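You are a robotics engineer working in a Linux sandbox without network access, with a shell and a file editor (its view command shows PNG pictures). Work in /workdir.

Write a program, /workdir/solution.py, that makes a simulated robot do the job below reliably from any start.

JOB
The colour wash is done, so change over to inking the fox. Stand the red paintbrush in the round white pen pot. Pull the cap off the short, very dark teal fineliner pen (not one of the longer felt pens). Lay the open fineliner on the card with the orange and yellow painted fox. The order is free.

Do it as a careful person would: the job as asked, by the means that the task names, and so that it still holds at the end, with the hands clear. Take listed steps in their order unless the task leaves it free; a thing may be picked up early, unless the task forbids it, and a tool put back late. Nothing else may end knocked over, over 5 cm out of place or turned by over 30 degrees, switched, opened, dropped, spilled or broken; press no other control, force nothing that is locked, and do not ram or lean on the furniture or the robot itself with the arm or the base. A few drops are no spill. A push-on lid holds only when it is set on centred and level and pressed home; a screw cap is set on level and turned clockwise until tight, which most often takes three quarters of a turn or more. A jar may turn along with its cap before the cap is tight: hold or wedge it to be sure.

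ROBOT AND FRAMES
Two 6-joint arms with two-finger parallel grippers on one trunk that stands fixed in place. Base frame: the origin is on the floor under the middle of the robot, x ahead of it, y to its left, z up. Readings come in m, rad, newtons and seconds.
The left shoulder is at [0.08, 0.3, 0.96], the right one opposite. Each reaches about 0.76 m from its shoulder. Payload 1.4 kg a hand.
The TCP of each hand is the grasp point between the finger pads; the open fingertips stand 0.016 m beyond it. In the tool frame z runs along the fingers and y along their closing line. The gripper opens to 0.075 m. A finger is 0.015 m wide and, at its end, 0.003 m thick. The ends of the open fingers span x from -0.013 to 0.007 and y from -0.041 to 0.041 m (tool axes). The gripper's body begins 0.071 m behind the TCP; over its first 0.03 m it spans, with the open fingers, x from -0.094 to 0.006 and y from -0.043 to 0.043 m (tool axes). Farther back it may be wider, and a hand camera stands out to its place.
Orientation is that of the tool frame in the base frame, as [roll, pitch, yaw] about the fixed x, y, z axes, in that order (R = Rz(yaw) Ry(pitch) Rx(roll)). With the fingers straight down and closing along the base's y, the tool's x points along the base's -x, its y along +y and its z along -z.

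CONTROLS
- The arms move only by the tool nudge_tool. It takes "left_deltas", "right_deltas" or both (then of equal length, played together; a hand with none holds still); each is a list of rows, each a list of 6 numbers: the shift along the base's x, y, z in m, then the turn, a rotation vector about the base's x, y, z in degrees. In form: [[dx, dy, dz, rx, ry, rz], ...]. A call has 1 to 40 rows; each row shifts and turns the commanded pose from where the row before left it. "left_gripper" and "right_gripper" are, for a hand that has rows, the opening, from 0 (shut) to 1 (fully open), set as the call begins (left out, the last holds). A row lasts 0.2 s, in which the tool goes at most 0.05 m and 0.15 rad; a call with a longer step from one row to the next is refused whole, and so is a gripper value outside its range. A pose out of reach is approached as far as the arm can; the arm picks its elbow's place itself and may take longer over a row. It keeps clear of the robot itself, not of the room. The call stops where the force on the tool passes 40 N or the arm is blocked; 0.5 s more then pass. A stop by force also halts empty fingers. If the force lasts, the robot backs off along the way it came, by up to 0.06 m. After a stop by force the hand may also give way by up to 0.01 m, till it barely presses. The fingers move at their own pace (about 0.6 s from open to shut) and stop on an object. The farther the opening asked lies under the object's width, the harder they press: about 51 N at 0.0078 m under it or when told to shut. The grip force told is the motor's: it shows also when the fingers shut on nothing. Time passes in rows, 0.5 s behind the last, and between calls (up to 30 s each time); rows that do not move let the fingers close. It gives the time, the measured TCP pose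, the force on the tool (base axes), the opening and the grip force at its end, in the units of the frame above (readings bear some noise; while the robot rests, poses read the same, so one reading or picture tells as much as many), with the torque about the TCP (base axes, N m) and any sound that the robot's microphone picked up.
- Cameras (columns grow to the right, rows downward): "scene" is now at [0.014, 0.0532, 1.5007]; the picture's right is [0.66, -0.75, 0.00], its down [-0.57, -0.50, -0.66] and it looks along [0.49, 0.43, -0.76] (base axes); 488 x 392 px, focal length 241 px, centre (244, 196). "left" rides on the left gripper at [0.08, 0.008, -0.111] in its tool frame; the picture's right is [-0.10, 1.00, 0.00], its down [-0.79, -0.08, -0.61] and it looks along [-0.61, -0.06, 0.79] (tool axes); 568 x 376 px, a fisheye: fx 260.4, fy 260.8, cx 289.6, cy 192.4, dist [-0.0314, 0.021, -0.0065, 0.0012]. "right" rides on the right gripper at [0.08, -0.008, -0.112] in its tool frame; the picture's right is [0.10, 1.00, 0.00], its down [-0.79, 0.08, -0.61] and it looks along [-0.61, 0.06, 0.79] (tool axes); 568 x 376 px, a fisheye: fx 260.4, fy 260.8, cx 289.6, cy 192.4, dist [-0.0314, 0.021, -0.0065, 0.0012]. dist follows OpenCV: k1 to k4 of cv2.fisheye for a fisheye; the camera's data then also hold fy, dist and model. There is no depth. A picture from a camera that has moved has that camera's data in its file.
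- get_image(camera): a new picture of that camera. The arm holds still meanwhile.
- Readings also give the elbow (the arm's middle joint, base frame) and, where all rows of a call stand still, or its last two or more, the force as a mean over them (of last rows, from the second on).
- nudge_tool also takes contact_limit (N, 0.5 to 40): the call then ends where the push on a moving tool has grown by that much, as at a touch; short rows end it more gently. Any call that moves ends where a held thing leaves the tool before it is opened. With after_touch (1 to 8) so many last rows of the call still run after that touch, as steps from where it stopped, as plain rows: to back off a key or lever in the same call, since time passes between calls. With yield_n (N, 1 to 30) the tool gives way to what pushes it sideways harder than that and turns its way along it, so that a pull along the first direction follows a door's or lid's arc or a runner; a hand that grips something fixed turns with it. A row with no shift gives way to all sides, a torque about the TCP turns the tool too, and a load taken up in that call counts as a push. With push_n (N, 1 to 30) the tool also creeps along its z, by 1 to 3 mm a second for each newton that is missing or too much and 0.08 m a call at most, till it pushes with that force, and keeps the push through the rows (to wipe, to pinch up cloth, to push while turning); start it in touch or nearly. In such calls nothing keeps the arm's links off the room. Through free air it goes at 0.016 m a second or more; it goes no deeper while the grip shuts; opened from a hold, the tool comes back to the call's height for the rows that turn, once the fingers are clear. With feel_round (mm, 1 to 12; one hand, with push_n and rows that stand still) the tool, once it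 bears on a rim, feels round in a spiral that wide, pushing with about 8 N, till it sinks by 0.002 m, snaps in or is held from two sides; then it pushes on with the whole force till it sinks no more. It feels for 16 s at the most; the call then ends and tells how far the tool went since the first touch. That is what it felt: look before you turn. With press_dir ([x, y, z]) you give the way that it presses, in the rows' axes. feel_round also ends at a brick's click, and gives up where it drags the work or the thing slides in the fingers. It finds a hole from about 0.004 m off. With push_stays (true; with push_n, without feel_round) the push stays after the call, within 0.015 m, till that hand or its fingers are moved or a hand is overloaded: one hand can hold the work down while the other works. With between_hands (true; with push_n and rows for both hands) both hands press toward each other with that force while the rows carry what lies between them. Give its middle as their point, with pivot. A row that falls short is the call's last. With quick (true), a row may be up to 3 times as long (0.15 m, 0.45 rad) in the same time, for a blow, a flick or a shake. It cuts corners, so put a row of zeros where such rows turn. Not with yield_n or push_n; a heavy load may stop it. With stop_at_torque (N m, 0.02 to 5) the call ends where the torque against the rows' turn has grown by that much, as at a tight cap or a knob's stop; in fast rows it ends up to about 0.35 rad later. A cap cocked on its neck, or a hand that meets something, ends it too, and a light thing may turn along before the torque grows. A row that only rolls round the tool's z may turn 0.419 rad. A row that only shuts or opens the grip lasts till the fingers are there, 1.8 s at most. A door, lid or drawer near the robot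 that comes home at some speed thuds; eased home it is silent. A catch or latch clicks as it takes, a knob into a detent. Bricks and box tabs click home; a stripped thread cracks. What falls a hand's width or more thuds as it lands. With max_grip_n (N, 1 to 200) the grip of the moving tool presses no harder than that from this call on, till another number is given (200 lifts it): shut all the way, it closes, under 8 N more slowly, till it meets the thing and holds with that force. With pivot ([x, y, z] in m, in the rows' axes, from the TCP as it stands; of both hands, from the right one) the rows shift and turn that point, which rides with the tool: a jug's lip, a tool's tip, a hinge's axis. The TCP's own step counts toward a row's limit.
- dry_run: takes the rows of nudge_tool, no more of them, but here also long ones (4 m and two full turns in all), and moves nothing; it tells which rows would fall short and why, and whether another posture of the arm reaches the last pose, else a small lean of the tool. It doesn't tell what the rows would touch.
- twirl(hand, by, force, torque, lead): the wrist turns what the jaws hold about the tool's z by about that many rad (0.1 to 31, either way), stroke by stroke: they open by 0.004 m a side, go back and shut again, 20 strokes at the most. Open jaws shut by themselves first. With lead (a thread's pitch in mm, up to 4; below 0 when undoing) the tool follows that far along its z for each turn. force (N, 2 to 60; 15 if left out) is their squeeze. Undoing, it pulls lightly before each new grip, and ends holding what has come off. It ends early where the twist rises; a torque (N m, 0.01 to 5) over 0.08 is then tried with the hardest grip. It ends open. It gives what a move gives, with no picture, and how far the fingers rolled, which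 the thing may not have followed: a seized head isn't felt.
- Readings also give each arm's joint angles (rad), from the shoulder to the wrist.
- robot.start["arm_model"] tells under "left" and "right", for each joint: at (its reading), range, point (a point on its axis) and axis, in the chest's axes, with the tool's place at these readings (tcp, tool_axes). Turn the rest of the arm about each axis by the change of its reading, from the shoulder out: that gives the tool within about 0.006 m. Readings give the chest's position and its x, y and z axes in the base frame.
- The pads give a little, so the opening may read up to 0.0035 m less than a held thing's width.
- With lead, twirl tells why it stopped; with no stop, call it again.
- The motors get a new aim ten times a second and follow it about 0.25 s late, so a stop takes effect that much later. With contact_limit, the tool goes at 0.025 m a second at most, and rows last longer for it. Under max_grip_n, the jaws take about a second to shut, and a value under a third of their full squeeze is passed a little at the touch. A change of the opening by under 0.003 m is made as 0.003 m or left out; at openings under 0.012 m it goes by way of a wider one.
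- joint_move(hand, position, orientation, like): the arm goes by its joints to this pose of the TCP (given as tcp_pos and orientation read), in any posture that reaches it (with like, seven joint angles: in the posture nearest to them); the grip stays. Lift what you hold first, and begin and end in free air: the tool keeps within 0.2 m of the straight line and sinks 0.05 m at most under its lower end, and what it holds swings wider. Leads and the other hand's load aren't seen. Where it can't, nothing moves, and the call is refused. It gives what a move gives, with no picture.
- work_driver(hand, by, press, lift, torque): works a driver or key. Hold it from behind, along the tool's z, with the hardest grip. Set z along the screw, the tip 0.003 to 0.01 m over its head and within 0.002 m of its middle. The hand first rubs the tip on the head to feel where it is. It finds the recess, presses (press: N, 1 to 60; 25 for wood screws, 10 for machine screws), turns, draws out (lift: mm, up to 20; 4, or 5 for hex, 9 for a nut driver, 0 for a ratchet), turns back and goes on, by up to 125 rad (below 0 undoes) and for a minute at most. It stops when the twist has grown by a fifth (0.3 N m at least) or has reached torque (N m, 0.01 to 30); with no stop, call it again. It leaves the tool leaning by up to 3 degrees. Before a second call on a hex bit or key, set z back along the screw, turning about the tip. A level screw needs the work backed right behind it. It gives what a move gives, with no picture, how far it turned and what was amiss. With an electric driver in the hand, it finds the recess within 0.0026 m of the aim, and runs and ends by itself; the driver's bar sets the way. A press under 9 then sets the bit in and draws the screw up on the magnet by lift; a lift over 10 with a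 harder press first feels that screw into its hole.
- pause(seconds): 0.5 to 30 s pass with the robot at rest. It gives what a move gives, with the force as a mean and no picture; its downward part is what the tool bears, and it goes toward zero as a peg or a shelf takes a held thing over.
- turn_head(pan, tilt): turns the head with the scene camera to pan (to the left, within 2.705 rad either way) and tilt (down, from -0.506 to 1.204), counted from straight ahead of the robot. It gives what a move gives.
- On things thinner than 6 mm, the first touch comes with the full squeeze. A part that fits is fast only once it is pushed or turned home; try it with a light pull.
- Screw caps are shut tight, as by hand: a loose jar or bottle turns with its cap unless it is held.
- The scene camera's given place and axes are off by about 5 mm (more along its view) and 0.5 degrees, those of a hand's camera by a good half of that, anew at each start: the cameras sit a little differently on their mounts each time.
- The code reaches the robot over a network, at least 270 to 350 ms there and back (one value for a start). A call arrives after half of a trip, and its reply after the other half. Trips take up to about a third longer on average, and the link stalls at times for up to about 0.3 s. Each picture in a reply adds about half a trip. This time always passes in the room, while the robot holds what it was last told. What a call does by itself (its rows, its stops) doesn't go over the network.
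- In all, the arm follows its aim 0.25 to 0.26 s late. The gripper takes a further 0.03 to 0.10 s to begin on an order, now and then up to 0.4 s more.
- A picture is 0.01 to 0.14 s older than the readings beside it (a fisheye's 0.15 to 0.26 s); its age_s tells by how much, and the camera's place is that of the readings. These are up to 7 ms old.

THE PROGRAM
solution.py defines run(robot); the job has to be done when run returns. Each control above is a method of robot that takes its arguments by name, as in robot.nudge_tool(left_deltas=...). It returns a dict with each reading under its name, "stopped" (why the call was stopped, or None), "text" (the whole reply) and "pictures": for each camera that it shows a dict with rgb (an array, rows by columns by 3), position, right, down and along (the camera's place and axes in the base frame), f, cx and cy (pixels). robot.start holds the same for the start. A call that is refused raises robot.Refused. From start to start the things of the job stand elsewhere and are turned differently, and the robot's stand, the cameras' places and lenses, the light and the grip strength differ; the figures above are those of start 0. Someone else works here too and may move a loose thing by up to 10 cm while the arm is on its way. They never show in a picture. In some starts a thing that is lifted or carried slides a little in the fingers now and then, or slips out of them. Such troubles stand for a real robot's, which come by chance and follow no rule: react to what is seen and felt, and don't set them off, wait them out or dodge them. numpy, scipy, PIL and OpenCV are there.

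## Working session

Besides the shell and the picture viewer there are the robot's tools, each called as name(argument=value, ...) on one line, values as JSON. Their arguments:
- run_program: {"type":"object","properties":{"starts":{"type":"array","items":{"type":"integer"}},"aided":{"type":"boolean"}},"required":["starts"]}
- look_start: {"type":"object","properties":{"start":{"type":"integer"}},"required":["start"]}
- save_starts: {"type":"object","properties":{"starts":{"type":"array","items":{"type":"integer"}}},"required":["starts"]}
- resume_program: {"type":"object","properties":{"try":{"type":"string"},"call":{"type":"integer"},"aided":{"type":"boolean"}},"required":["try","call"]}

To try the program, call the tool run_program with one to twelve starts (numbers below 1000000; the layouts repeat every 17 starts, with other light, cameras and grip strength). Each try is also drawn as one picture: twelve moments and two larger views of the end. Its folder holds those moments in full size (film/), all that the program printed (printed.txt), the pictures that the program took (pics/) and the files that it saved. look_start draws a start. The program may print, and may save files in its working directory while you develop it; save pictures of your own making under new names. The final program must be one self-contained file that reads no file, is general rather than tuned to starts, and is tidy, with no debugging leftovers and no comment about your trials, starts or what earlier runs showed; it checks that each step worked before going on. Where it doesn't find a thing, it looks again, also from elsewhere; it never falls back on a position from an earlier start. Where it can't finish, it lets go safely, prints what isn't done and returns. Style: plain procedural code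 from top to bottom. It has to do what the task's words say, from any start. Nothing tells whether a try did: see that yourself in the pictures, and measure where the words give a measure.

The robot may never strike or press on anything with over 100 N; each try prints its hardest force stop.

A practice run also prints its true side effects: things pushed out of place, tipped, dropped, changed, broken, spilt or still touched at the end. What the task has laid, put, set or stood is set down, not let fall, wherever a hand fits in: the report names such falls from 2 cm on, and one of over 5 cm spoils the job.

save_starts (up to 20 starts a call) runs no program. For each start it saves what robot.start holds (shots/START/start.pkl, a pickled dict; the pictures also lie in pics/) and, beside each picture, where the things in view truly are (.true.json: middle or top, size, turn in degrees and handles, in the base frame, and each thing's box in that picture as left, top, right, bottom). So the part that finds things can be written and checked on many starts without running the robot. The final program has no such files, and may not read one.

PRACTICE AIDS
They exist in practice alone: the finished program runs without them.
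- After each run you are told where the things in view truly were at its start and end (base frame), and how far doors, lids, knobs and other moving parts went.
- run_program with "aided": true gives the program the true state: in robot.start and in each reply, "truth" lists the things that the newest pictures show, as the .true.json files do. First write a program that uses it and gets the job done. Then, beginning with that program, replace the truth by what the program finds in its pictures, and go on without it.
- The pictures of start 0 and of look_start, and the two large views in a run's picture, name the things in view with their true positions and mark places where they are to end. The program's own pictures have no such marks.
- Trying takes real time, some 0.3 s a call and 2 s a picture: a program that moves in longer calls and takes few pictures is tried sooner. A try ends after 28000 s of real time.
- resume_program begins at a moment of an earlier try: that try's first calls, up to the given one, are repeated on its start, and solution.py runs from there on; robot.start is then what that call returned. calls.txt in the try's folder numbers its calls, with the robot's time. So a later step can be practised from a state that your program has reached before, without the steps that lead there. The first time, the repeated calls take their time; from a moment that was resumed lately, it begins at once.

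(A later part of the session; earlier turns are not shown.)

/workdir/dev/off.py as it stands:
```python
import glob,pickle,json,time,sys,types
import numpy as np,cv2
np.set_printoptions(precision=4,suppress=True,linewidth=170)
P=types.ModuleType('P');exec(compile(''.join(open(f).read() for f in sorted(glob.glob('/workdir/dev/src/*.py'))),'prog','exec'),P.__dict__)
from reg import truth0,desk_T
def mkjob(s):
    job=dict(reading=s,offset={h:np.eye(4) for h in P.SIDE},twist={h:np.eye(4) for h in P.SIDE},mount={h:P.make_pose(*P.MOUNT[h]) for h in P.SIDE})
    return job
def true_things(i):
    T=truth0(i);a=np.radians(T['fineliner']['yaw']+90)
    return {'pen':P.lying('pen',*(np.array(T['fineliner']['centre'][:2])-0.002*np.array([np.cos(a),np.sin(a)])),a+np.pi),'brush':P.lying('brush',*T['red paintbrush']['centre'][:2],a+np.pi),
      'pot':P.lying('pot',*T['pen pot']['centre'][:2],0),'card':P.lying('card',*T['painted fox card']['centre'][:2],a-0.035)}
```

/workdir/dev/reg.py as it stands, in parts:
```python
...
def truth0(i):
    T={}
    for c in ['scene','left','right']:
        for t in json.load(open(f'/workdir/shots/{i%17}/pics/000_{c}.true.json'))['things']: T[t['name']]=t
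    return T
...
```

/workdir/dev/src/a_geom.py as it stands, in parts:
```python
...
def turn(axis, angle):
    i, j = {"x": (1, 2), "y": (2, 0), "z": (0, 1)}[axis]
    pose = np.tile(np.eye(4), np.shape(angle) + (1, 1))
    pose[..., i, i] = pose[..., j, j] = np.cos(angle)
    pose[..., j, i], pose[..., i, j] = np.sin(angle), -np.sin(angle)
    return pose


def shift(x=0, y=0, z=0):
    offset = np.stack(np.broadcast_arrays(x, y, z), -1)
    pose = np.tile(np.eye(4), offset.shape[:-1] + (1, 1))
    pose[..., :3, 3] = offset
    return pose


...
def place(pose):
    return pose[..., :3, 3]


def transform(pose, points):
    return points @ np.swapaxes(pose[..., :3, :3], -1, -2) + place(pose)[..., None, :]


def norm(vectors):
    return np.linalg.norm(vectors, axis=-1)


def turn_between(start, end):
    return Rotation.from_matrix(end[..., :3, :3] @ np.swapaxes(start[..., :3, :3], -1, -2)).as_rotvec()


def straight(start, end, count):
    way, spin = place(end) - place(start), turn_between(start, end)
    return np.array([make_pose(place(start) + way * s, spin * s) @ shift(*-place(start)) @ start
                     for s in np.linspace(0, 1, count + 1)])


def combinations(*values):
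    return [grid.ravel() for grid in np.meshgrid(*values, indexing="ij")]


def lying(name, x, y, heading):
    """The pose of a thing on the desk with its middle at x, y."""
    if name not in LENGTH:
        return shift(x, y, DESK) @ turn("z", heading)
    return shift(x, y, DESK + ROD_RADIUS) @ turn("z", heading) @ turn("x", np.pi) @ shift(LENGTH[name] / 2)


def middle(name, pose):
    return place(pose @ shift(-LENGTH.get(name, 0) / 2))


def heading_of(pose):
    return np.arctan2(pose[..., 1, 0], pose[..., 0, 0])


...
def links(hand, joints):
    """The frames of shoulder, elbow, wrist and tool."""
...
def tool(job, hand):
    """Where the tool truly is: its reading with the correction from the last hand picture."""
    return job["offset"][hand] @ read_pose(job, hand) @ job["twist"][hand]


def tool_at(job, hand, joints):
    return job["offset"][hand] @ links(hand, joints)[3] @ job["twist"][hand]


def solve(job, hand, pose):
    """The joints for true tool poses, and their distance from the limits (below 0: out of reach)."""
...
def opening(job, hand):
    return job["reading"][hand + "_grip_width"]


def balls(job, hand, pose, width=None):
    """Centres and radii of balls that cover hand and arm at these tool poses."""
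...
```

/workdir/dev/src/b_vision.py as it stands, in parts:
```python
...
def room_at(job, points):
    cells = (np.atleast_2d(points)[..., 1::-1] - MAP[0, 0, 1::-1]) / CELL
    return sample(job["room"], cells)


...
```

```bash
cd /workdir && cat dev/lib0.py && sed -n 1,200p dev/reg.py | head -40 && ls runs/004_start10 runs/004_start10/pics | head -80 && cat shots/10/pics/*scene.true.json | python3 -c "
import json,sys
d=json.load(sys.stdin)
for t in (d if isinstance(d,list) else d.get('things',d)): print({k:t[k] for k in t if k in ('name','centre','size','yaw','tilt')})"
```

```text
import numpy as np, pickle, time, os, sys, cv2
from scipy.spatial.transform import Rotation as Ro
np.set_printoptions(precision=4,suppress=True,linewidth=170)
SIDE={'left':1.0,'right':-1.0}
LOW=np.array([-2.5,-1.536,0.035,-1.536,-1.536,-2.059]); HIGH=np.array([2.5,2.059,3.054,1.536,1.536,2.059])
T0=np.array([[0,0,1.],[0,1,0],[-1,0,0]])
WR=np.array([-0.044,0,-0.1663])
def rot(ax,a): return Ro.from_rotvec(np.eye(3)['xyz'.index(ax)]*a).as_matrix()
def joints(r,h):
    a=r[h+'_joint angles']; s=SIDE[h]
    return np.array([-s*a[0],a[1],a[3],a[4],s*(a[5]-np.pi/2),-s*a[6]])
def fk(h,q,full=False):
    R=rot('z',q[0]); p=np.array([0.06,0.3*SIDE[h],0.96])+R@[0.02,0,0]; P=[p]
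    R=R@rot('y',q[1]); p=p+R@[0,0,0.264]; P.append(p)
    R=R@rot('y',q[2]-np.pi/2); p=p+R@[0.245,0,0.06]; P.append(p)
    R=R@rot('y',q[3]); p=p+R@[0.074,0,0]; P.append(p)
    R=R@rot('z',q[4])@rot('x',q[5])@T0; p=p-R@WR
    return (p,R,P) if full else (p,R)
def wrap(a): return (a+np.pi)%(2*np.pi)-np.pi
def ik(h,p,R):
    w=p+R@WR-[0.06,0.3*SIDE[h],0.96]
    yaw=np.arctan2(w[1],w[0])
    M=rot('z',-yaw)@R@T0.T
    pitch=np.arctan2(-M[2,0],M[0,0]); sw=np.arcsin(np.clip(M[1,0],-1,1)); roll=np.arctan2(-M[1,2],M[1,1])
    r=np.hypot(w[0],w[1])-0.02-0.074*np.cos(pitch); z=w[2]+0.074*np.sin(pitch)
    a,b=0.264,np.hypot(0.245,0.06)
    c=(r*r+z*z-a*a-b*b)/(2*a*b)
    bend=np.arccos(np.clip(c,-1,1))
    sh=np.arctan2(r,z)-np.arctan2(b*np.sin(bend),a+b*np.cos(bend))
    el=bend+np.arctan2(0.06,0.245)
    q=np.array([yaw,sh,el,wrap(pitch-sh-el+np.pi/2),sw,roll])
    m=min((q-LOW).min(),(HIGH-q).min(),bend-0.25 if c<1 else -0.25-(c-1))
    return q,m
def frame(z,x):
    z=np.array(z,float);z/=np.linalg.norm(z);x=np.array(x,float);x=x-z*(x@z);x/=np.linalg.norm(x)
    return np.column_stack([x,np.cross(z,x),z])
def pose(r,h): return np.array(r[h+'_tcp_pos']),Ro.from_euler('xyz',r[h+'_orientation']).as_matrix()
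def cam_R(c): return Ro.from_matrix(np.column_stack([c['right'],c['down'],c['along']])).as_matrix()
def proj_cam(c,X):
    if 'dist' in c:
        r=np.hypot(X[...,0],X[...,1])+1e-12; th=np.arctan2(r,X[...,2]); k=c['dist']; t2=th*th
        s=th*(1+t2*(k[0]+t2*(k[1]+t2*(k[2]+t2*k[3]))))/r
    else: s=1/np.maximum(X[...,2],1e-3)
    return np.stack([c['cx']+c['f']*s*X[...,0],c['cy']+c.get('fy',c['f'])*s*X[...,1]],-1)
def project(c,P): return proj_cam(c,(np.asarray(P)-np.array(c['position']))@cam_R(c))
def ray_cam(c,uv):
    uv=np.asarray(uv,float); x=(uv[...,0]-c['cx'])/c['f']; y=(uv[...,1]-c['cy'])/c.get('fy',c['f'])
    if 'dist' in c:
        r=np.hypot(x,y)+1e-12; th=r.copy(); k=c['dist']
        for _ in range(8):
            t2=th*th; th=r/(1+t2*(k[0]+t2*(k[1]+t2*(k[2]+t2*k[3]))))
        return np.stack([x/r*np.sin(th),y/r*np.sin(th),np.cos(th)],-1)
    d=np.stack([x,y,np.ones_like(x)],-1); return d/np.linalg.norm(d,axis=-1,keepdims=True)
LOG=[]; S={}
def call(name,quiet=False,**kw):
    robot=S['robot']
    try: r=getattr(robot,name)(**kw)
    except robot.Refused as e:
        print('REFUSED',name,e); return None
    if 'left_tcp_pos' in r: S['r']=r
    LOG.append((name,kw,r,S['r'],S.get('tag')))
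    if not quiet or r.get('stopped'):
        print('##',len(LOG),name,{k:(v if not k.endswith('deltas') else (len(v),np.round(np.sum(v,0),4).tolist())) for k,v in kw.items()},'stopped',r.get('stopped'))
        extra=[l for l in r['text'].split('\n') if not l.startswith(('left_','right_','chest','head','t:','left joints','right joints'))]
        if extra: print('   ',extra)
        for h in SIDE:
            if h+'_deltas' in kw: print('  ',h,r.get(h+'_tcp_pos'),r.get(h+'_orientation'),r.get(h+'_contact_force'),r.get(h+'_mean force'),r.get(h+'_grip_width'),r.get(h+'_finger_force'))
    return r
def rows_of(path):
    return [list(b[0]-a[0])+list(np.degrees(Ro.from_matrix(b[1]@a[1].T).as_rotvec())) for a,b in zip(path,path[1:])]
def goto(goals,joint=False,step=0.025,quiet=True,**kw):
    n=1
    for h,(p,R) in goals.items():
        p0,R0=pose(S['r'],h)
        n=max(n,np.linalg.norm(p-p0)/step,Ro.from_matrix(R@R0.T).magnitude()/0.1)
        q,m=ik(h,np.array(p),R)
        if m<0: print('UNREACHABLE',h,p,q,m); return
        if joint: n=max(n,np.abs(q-joints(S['r'],h)).sum()/0.14)
    n=int(np.ceil(n)); rows={}
    for h,(p,R) in goals.items():
        p=np.array(p);p0,R0=pose(S['r'],h)
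        if joint:
            q0=ik(h,p0,R0)[0];q1=ik(h,p,R)[0]
            path=[fk(h,q0+(q1-q0)*s) for s in np.linspace(0,1,n+1)]
        else:
            v=Ro.from_matrix(R@R0.T).as_rotvec()
            path=[(p0+(p-p0)*s,Ro.from_rotvec(v*s).as_matrix()@R0) for s in np.linspace(0,1,n+1)]
        rows[h+'_deltas']=np.array(rows_of(path)).tolist()
    for i in range(0,n,40):
        r=call('nudge_tool',quiet=quiet,**{k:v[i:i+40] for k,v in rows.items()},**kw)
    for h,(p,R) in goals.items():
        p0,R0=pose(S['r'],h); print('   goto',len(LOG),h,np.array(p),'err mm',np.round((p0-p)*1000,1),'deg',np.round(np.degrees(Ro.from_matrix(R0@R.T).as_rotvec()),1))
    return r
def pic(c): return call('get_image',True,camera=c)['pictures'][c]
def grip(h,w,**kw): return call('nudge_tool',**{h+'_deltas':[[0]*6]*3,h+'_gripper':w/0.075},**kw)
def run(robot):
    S['robot']=robot;S['r']=robot.start
    try: main(robot)
    finally: pickle.dump(LOG,open('log.pkl','wb'))
from lib0 import *
import json
from scipy.optimize import least_squares
def truth0(i):
    T={}
    for c in ['scene','left','right']:
        for t in json.load(open(f'/workdir/shots/{i%17}/pics/000_{c}.true.json'))['things']: T[t['name']]=t
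    return T
def desk_T(i):
    """base = Rd @ desk + td, desk frame = base frame of layout 10"""
    A,B=truth0(10),truth0(i); n=[k for k in A if k in B and k!='pen pot']
    a=np.array([A[k]['centre'] for k in n]);b=np.array([B[k]['centre'] for k in n])
    Rd=rot('z',np.radians(B['fineliner']['yaw']+90)); td=(b-a@Rd.T).mean(0); td[2]=0
    return Rd,td
X0,X1,Y0,Y1=0.2,0.9,-0.65,0.65
def grid(res):
    x=np.arange(X0,X1-1e-9,res);y=np.arange(Y0,Y1-1e-9,res)
    return np.stack(list(np.meshgrid(x,y,indexing='ij'))+[np.full((len(x),len(y)),0.76)],-1)
def valid(c):
    m=np.ones(c['rgb'].shape[:2],np.uint8)
    g=cv2.GaussianBlur(c['rgb'].max(2).astype(np.float32),(0,0),2)
    if 'dist' in c:
        v,u=np.mgrid[:376,:568]; m[np.hypot(u-c['cx'],v-c['cy'])>275]=0
        m[265:,130:450]=0
    d=cv2.morphologyEx((g<45).astype(np.uint8),cv2.MORPH_OPEN,np.ones((7,7)))
    m[cv2.dilate(d,np.ones((7,7)))>0]=0
    return m
def ortho(c,p,R,G,img=None):
    X=(G-p)@R; uv=proj_cam(c,X).astype(np.float32)
    img=c['rgb'] if img is None else img
    o=cv2.remap(img,uv[...,0],uv[...,1],cv2.INTER_LINEAR)
    m=cv2.remap(valid(c),uv[...,0],uv[...,1],cv2.INTER_NEAREST)>0
    d=np.linalg.norm(X,axis=-1)
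    return o,m&(X[...,2]>0),d*d/(p[2]-0.76)/c['f']
def band(o,m,s):
    g=np.log(o.astype(np.float32).mean(2)+10);m=m.astype(np.float32)
    f=lambda s:cv2.GaussianBlur(g*m,(0,0),s)/(cv2.GaussianBlur(m,(0,0),s)+1e-4)
    return (f(s)-f(4*s))*m
def register(c,p,R,ref,refm,res,passes,sig=1.0,maxfoot=0.006,G=None):
    G=grid(res) if G is None else G
runs/004_start10:
calls.txt
dbg.txt
film
film.png
log.pkl
pics
printed.txt
solution.py

runs/004_start10/pics:
000_left.json
000_left.png
000_right.json
000_right.png
000_scene.json
000_scene.png
002_scene.json
002_scene.png
004_left.json
004_left.png
006_left.json
006_left.png
009_left.json
009_left.png
013_left.json
013_left.png
017_right.json
017_right.png
018_left.json
018_left.png
019_scene.json
019_scene.png
021_right.json
021_right.png
023_right.json
023_right.png
024_left.json
024_left.png
027_right.json
027_right.png
028_left.json
028_left.png
030_right.json
030_right.png
031_left.json
031_left.png
034_right.json
034_right.png
035_left.json
035_left.png
037_right.json
037_right.png
038_left.json
038_left.png
041_right.json
041_right.png
042_left.json
042_left.png
043_scene.json
043_scene.png
047_right.json
047_right.png
049_right.json
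049_right.png
053_right.json
053_right.png
057_left.json
057_left.png
059_left.json
059_left.png
061_left.json
061_left.png
064_left.json
064_left.png
066_left.json
066_left.png
068_left.json
068_left.png
072_left.json
{'name': 'red paintbrush', 'centre': [0.308, -0.17, 0.764], 'size': [0.009, 0.009, 0.184], 'yaw': -90.0, 'tilt': 91}
{'name': 'pen pot', 'centre': [0.41, -0.039, 0.809], 'size': [0.08, 0.08, 0.098], 'yaw': -16.0, 'tilt': 0}
{'name': 'fineliner', 'centre': [0.404, 0.12, 0.765], 'size': [0.01, 0.01, 0.112], 'yaw': -90.0, 'tilt': 90}
{'name': 'painted fox card', 'centre': [0.68, 0.02, 0.76], 'size': [0.105, 0.148, 0.0], 'yaw': -92.0, 'tilt': 0}
{'name': 'pencil', 'centre': [0.49, 0.33, 0.764], 'size': [0.172, 0.008, 0.008], 'yaw': -87.0, 'tilt': 0}
{'name': 'fineliner cap', 'centre': [0.355, 0.121, 0.765], 'size': [0.012, 0.01, 0.023], 'yaw': -90.0, 'tilt': 90}
{'name': 'blank card', 'centre': [0.585, -0.3, 0.76], 'size': [0.105, 0.148, 0.0], 'yaw': -93.0, 'tilt': 0}
{'name': 'pencil sketch card', 'centre': [0.59, 0.378, 0.76], 'size': [0.105, 0.148, 0.0], 'yaw': -86.0, 'tilt': 0}
{'name': 'clear ruler', 'centre': [0.612, 0.205, 0.761], 'size': [0.16, 0.021, 0.002], 'yaw': -60.0, 'tilt': 0}
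{'name': 'scarlet pen cap', 'centre': [0.646, 0.287, 0.764], 'size': [0.008, 0.008, 0.029], 'yaw': -157.0, 'tilt': 90}
{'name': 'dark red pen cap', 'centre': [0.635, 0.212, 0.764], 'size': [0.008, 0.008, 0.029], 'yaw': -146.0, 'tilt': 90}
{'name': 'salmon pen cap', 'centre': [0.677, 0.243, 0.764], 'size': [0.008, 0.008, 0.029], 'yaw': -145.0, 'tilt': 90}
{'name': 'scarlet felt pen', 'centre': [0.673, 0.223, 0.764], 'size': [0.008, 0.008, 0.157], 'yaw': -157.0, 'tilt': 90}
{'name': 'orange paint pan', 'centre': [0.715, -0.292, 0.766], 'size': [0.031, 0.031, 0.009], 'yaw': -90.0, 'tilt': 0}
{'name': 'yellow paint pan', 'centre': [0.715, -0.33, 0.766], 'size': [0.031, 0.031, 0.009], 'yaw': -50.0, 'tilt': 0}
{'name': 'dark red felt pen', 'centre': [0.673, 0.154, 0.764], 'size': [0.008, 0.008, 0.157], 'yaw': -146.0, 'tilt': 90}
```

```bash
cd /workdir && rm -f tmp/a.png && python3 dev/mont.py shots/{0,4,5,9,12,16}/pics/000_scene.png -c 3 -s 1.2 -g 0.8; ls shots/0/pics
```

```text
000_left.json
000_left.png
000_left.true.json
000_right.json
000_right.png
000_right.true.json
000_scene.json
000_scene.png
000_scene.true.json
```

View /workdir/tmp/a.png

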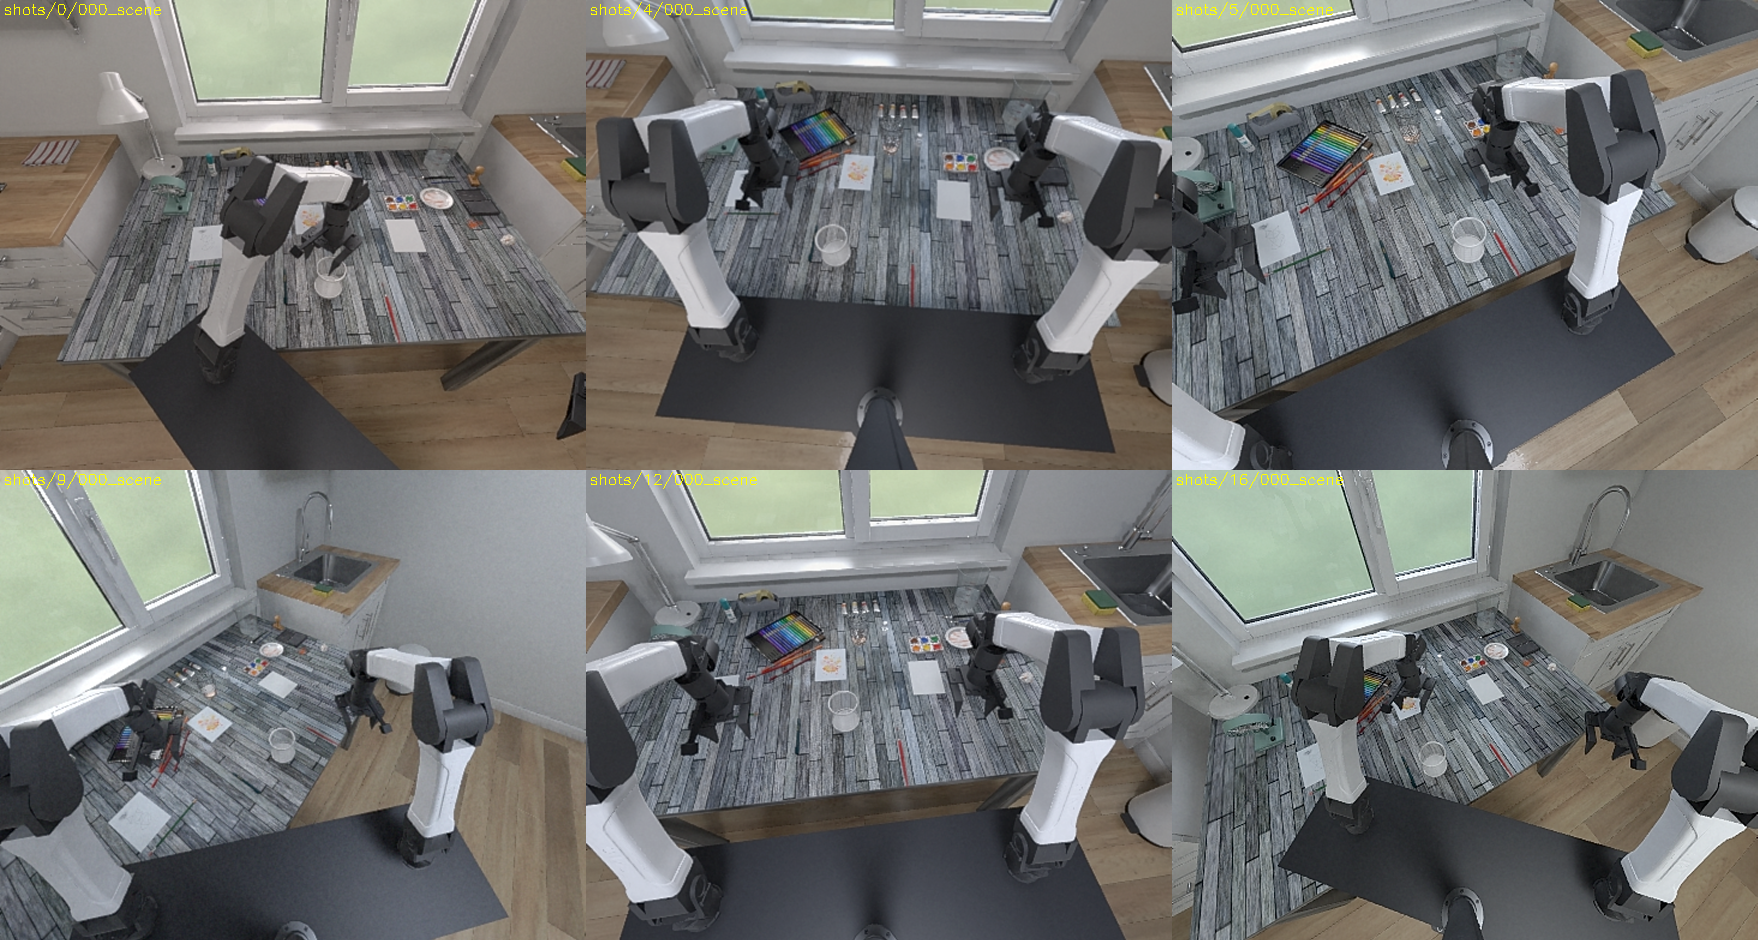

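View /workdir/runs/004_start10/film.png

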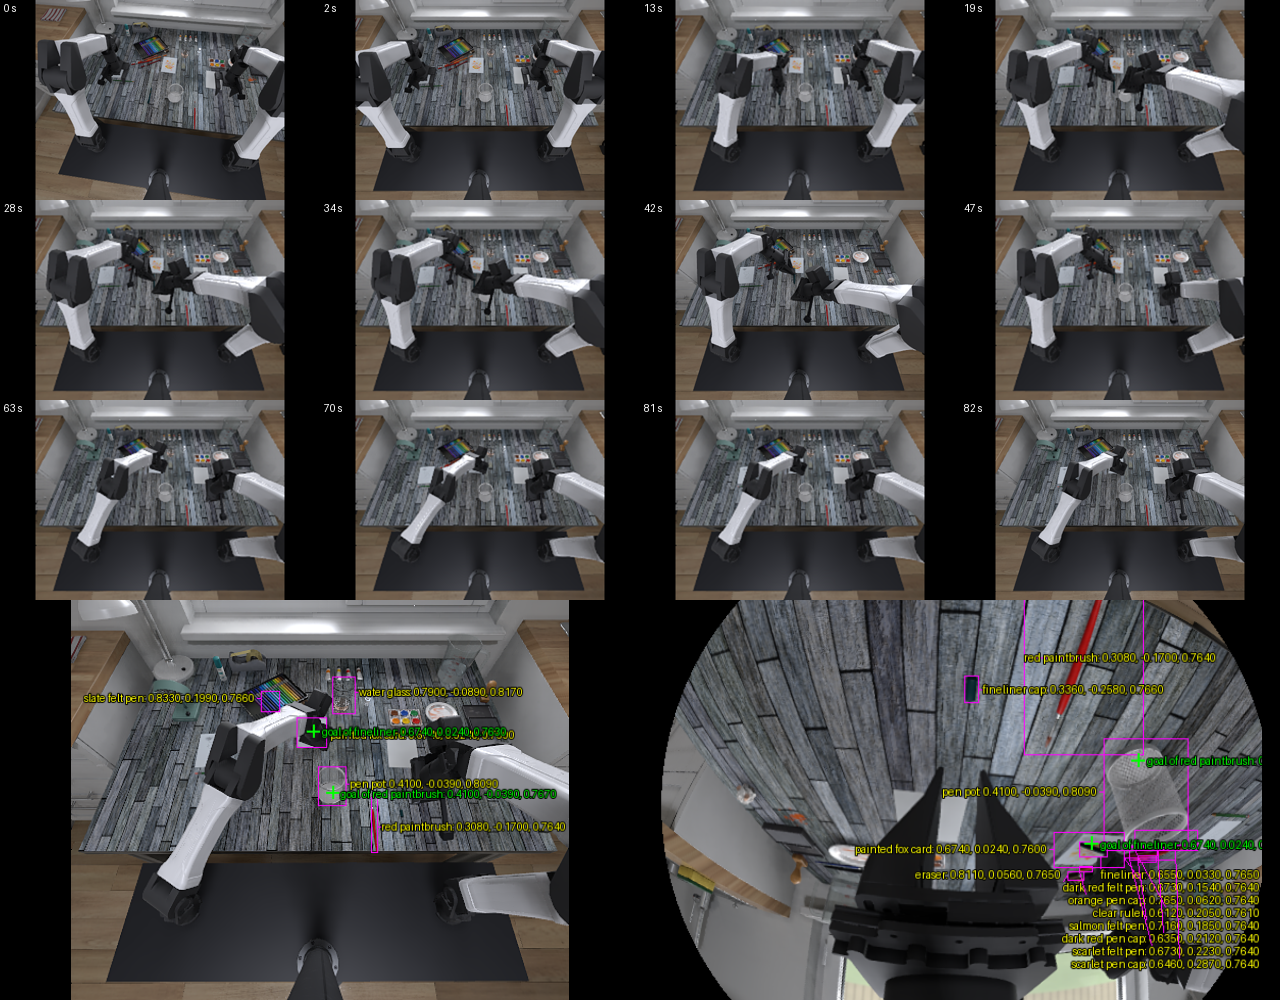

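```bash
cd /workdir && cat > dev/src/c_motion.py <<'EOF'


# ---------------------------------------------------------------- room to move

def body(job, hand, poses, width=None, load=None):
    """The balls of an arm together with those of its load, which is a name and a pose in the tool."""
    centres, radii = balls(job, hand, poses, width)
    if load is None:
        return centres, radii
    rod = transform(poses @ load[1], np.linspace([0, 0, 0], [-LENGTH[load[0]], 0, 0], 9))
    return np.concatenate([rod, centres], -2), np.r_[[ROD_RADIUS] * 9, radii]


def gap_between(first, second):
    distances = norm(first[0][..., :, None, :] - second[0][..., None, :, :])
    return (distances - first[1][:, None] - second[1]).min((-1, -2))


def gap_to_other_arm(job, hand, centres, radii):
    other = OTHER[hand]
    gaps = np.full(centres.shape[:-2], np.inf)
    for centre, radius in zip(*body(job, other, tool(job, other), load=job["held"][other])):
        gaps = np.minimum(gaps, (norm(centres - centre) - radii).min(-1) - radius)
    return gaps


def gap_to_room(job, centres, radii):
    """The least distance to the desk, the pot and the robot's stand. Fingertips and load may touch the desk."""
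    centres, radii = centres[..., :-2, :], radii[:-2]
    gaps = [centres[..., 2] - DESK + 0.04 * (radii < 0.01),
            norm(np.maximum(np.abs(centres - [0, 0, 0.45]) - [0.155, 0.42, 0.445], 0)),
            norm(centres[..., :2] - [-0.04, 0]) - 0.04]
    if "pot" in job["things"]:
        radius, height = (0.085, LENGTH["brush"]) if job["potted"] else (POT_RADIUS, POT_HEIGHT)
        aside = norm(centres[..., :2] - place(job["things"]["pot"])[:2]) - radius
        gaps.append(np.hypot(np.maximum(aside, 0), np.maximum(centres[..., 2] - DESK - height, 0)))
    return (np.min(gaps, 0) - radii).min(-1)


def lowest(centres, radii):
    return (centres[..., :-2, 2] - radii[:-2]).min(-1)


def raised(job, hand, poses, load=None):
    """The poses straight above these at which hand and load would pass over the pot."""
    return shift(z=np.maximum(TRAVEL_HEIGHT - lowest(*body(job, hand, poses, load=load)), 0)) @ poses


def resting(poses, width):
    """These poses, lifted just so far that no fingertip is under the desk."""
    tips = np.stack(combinations([-0.001, 0.007], [-width / 2 - 0.002, width / 2 + 0.002], [0.016]), -1)
    return shift(z=np.maximum(DESK - transform(poses, tips)[..., 2].min(-1), 0)) @ poses


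def tightness(margin, wanted):
    """A cost that is 0 from the wanted margin on, and infinite where none is left."""
    return np.where(margin > 0, np.maximum(wanted / np.maximum(margin, 1e-9) - 1, 0), np.inf)


def strain(job, hand, poses):
    joints, margin = solve(job, hand, poses)
    return 0.5 * tightness(margin, 0.3) + 0.2 * joints[..., 4] ** 2 + 0.05 * joints[..., 5] ** 2


def cheapest(job, hand, poses, dislike, width, load=None, room=0.025):
    """Cost and index of the pose that is best reached from above; the cost is infinite if none is."""
    costs = dislike + strain(job, hand, poses)
    best = np.argsort(costs)[:400]
    arm = body(job, hand, poses[best], width, load)
    gaps = np.minimum(gap_to_room(job, *arm), gap_to_other_arm(job, hand, *arm) / 2)
    costs = costs[best] + tightness(gaps, room) + strain(job, hand, raised(job, hand, poses[best], load))
    return costs.min(), best[costs.argmin()]


# ---------------------------------------------------------------- moving

def nudge(job, paths, width=None, still=0, **options):
    """Runs hands along equally long paths of poses. Fails if a load leaves the fingers or the way is blocked."""
    rows = {hand: np.c_[np.diff(place(path), axis=0), np.degrees(turn_between(path[:-1], path[1:]))].tolist()
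            + [[0] * 6] * still for hand, path in paths.items()}
    if width is not None:
        options.update({hand + "_gripper": width / FULL_OPENING for hand in paths})
    for first in range(0, max(map(len, rows.values())), 40):
        deltas = {hand + "_deltas": rows[hand][first:first + 40] for hand in rows}
        job["reading"] = job["robot"].nudge_tool(**deltas, **options)
        for hand, load in job["held"].items():
            if load and opening(job, hand) < EMPTY_OPENING:
                job["held"][hand] = None
                rod = tool(job, hand) @ load[1]
                job["things"][load[0]] = lying(load[0], *middle(load[0], rod)[:2], heading_of(rod))
                raise RuntimeError(f"the {load[0]} has left the fingers")
        if job["reading"]["stopped"] and "contact_limit" not in options:
            raise RuntimeError(f"the arm was stopped: {job['reading']['stopped']}")


def set_grip(job, hand, width):
    nudge(job, {hand: np.array([np.eye(4)] * 2)}, width, still=3)


def glide(job, hand, goal, step=0.02, **options):
    start = tool(job, hand)
    count = max(norm(place(goal - start)) / step, norm(turn_between(start, goal)) / 0.08)
    nudge(job, {hand: straight(start, goal, int(count) + 1)}, **options)


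def settle(job, hand, goal, tolerance=0.003, step=0.02):
    """Glides to the goal and makes up for what friction and sag leave over."""
    for _ in range(6):
        now = tool(job, hand)
        if norm(place(goal - now)) < tolerance and norm(turn_between(now, goal)) < 0.06:
            break
        glide(job, hand, goal, step, still=1)


def rise(job, hand):
    """Lifts a low hand straight up, tilting it as far as its reach demands."""
    now, load = tool(job, hand), job["held"][hand]
    if lowest(*body(job, hand, now, load=load)) > TRAVEL_HEIGHT - 0.015:
        return
    outward = shift(*place(now)) @ turn("z", solve(job, hand, now)[0][0])
    tilts = np.radians(np.arange(-40, 41, 5))
    poses = raised(job, hand, outward @ turn("y", tilts) @ np.linalg.inv(outward) @ now, load)
    costs = np.abs(tilts) + 10 * np.maximum(0.03 - solve(job, hand, poses)[1], 0)
    settle(job, hand, shift(z=0.005) @ poses[costs.argmin()], 0.018, step=0.015)


def travel(job, hand, goal, width=None):
    """Swings the arm by its joints to a pose above the pot's height, on the bow that has most room."""
    rise(job, hand)
    load, (first, last) = job["held"][hand], solve(job, hand, np.array([tool(job, hand), goal]))[0]
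    if np.abs(last - first).max() < 0.06 and width is None:
        return

    def path(bows, count):
        s = np.linspace(0, 1, count + 1)[:, None]
        joints = first + (last - first) * s + 4 * s * (1 - s) * bows[..., None, :]
        return tool_at(job, hand, np.clip(joints, np.minimum(JOINT_LOW, first), np.maximum(JOINT_HIGH, first)))

    bows = np.stack(combinations([-0.4, 0, 0.4], [-0.5, -0.25, -0.1, 0, 0.2], [-0.3, 0, 0.3], [-0.3, 0, 0.3], [0], [0]), -1)
    trials = path(bows, 16)
    arm = body(job, hand, trials, width, load)
    gaps = np.minimum(gap_to_room(job, *arm), gap_to_other_arm(job, hand, *arm))
    lengths = norm(np.diff(place(trials), axis=1))
    costs = 20 * np.maximum(0.03 - gaps, 0) + 10 * np.maximum(TRAVEL_HEIGHT - 0.005 - lowest(*arm), 0)
    if load:
        costs += np.maximum(0.05 - room_at(job, place(trials)), 0)
    best = (costs.sum(1) + lengths.sum(1) + 0.2 * norm(bows)).argmin()
    if gaps[best].min() < min(gaps[best, 0], 0):
        raise RuntimeError("there is no free way for the arm")
    turns = norm(turn_between(trials[best, :-1], trials[best, 1:]))
    count = 16 * max(lengths[best].max() / 0.03, turns.max() / 0.12)
    nudge(job, {hand: path(bows[best], int(count) + 1)}, width, still=1)


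def park(job, hand):
    """Folds an empty arm up at the robot's side, out of the way and out of the scene camera's view."""
    if job["held"][hand] is None:
        travel(job, hand, tool_at(job, hand, PARKED * [SIDE[hand], 1, 1, 1, 1, 1]))
EOF
cd dev && python3 - <<'EOF'
from off import *
import json
job=mkjob(pickle.load(open('../shots/0/start.pkl','rb')))
for q in ([1.0,-0.3,2.0,1.1,0,0],[1.0,-0.4,2.1,1.1,0,0],[1.0,-0.5,2.1,1.2,0,0],[1.0,-0.6,2.2,1.2,0,0],[1.0,-0.6,2.1,1.3,0,0]):
    L=P.links('left',np.array(q));c,r=P.balls(job,'left',L[3]);job['things']={};print(q,[P.place(l) for l in L[1:]],L[3][:3,2],P.gap_to_room(job,c,r))
for i in (0,9,14,15,16,1,10):
    T=truth0(i);print(i,[(n,t['centre'],t['size']) for n,t in T.items() if t['foot_top_z'][1]>0.88])
EOF
```

```text
[1.0, -0.3, 2.0, 1.1, 0, 0] [array([0.0287, 0.2512, 1.2122]), array([0.1641, 0.4621, 1.2401]), array([0.1852, 0.495 , 0.999 ])] [ 0.181   0.2819 -0.9422] 0.11853364891256066
[1.0, -0.4, 2.1, 1.1, 0, 0] [array([0.0153, 0.2303, 1.2032]), array([0.1507, 0.4413, 1.2311]), array([0.1718, 0.4741, 0.9899])] [ 0.181   0.2819 -0.9422] 0.09857958625975943
[1.0, -0.5, 2.1, 1.2, 0, 0] [array([0.0024, 0.2103, 1.1917]), array([0.1357, 0.4179, 1.2445]), array([0.1568, 0.4507, 1.0033])] [ 0.181   0.2819 -0.9422] 0.09889692401144702
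[1.0, -0.6, 2.2, 1.2, 0, 0] [array([-0.0097,  0.1914,  1.1779]), array([0.1235, 0.3989, 1.2307]), array([0.1446, 0.4318, 0.9896])] [ 0.181   0.2819 -0.9422] 0.0814283583476016
[1.0, -0.6, 2.1, 1.3, 0, 0] [array([-0.0097,  0.1914,  1.1779]), array([0.12  , 0.3935, 1.2551]), array([0.1411, 0.4263, 1.0139])] [ 0.181   0.2819 -0.9422] 0.09112580909259987
0 []
9 []
14 []
15 []
16 []
1 []
10 []
```

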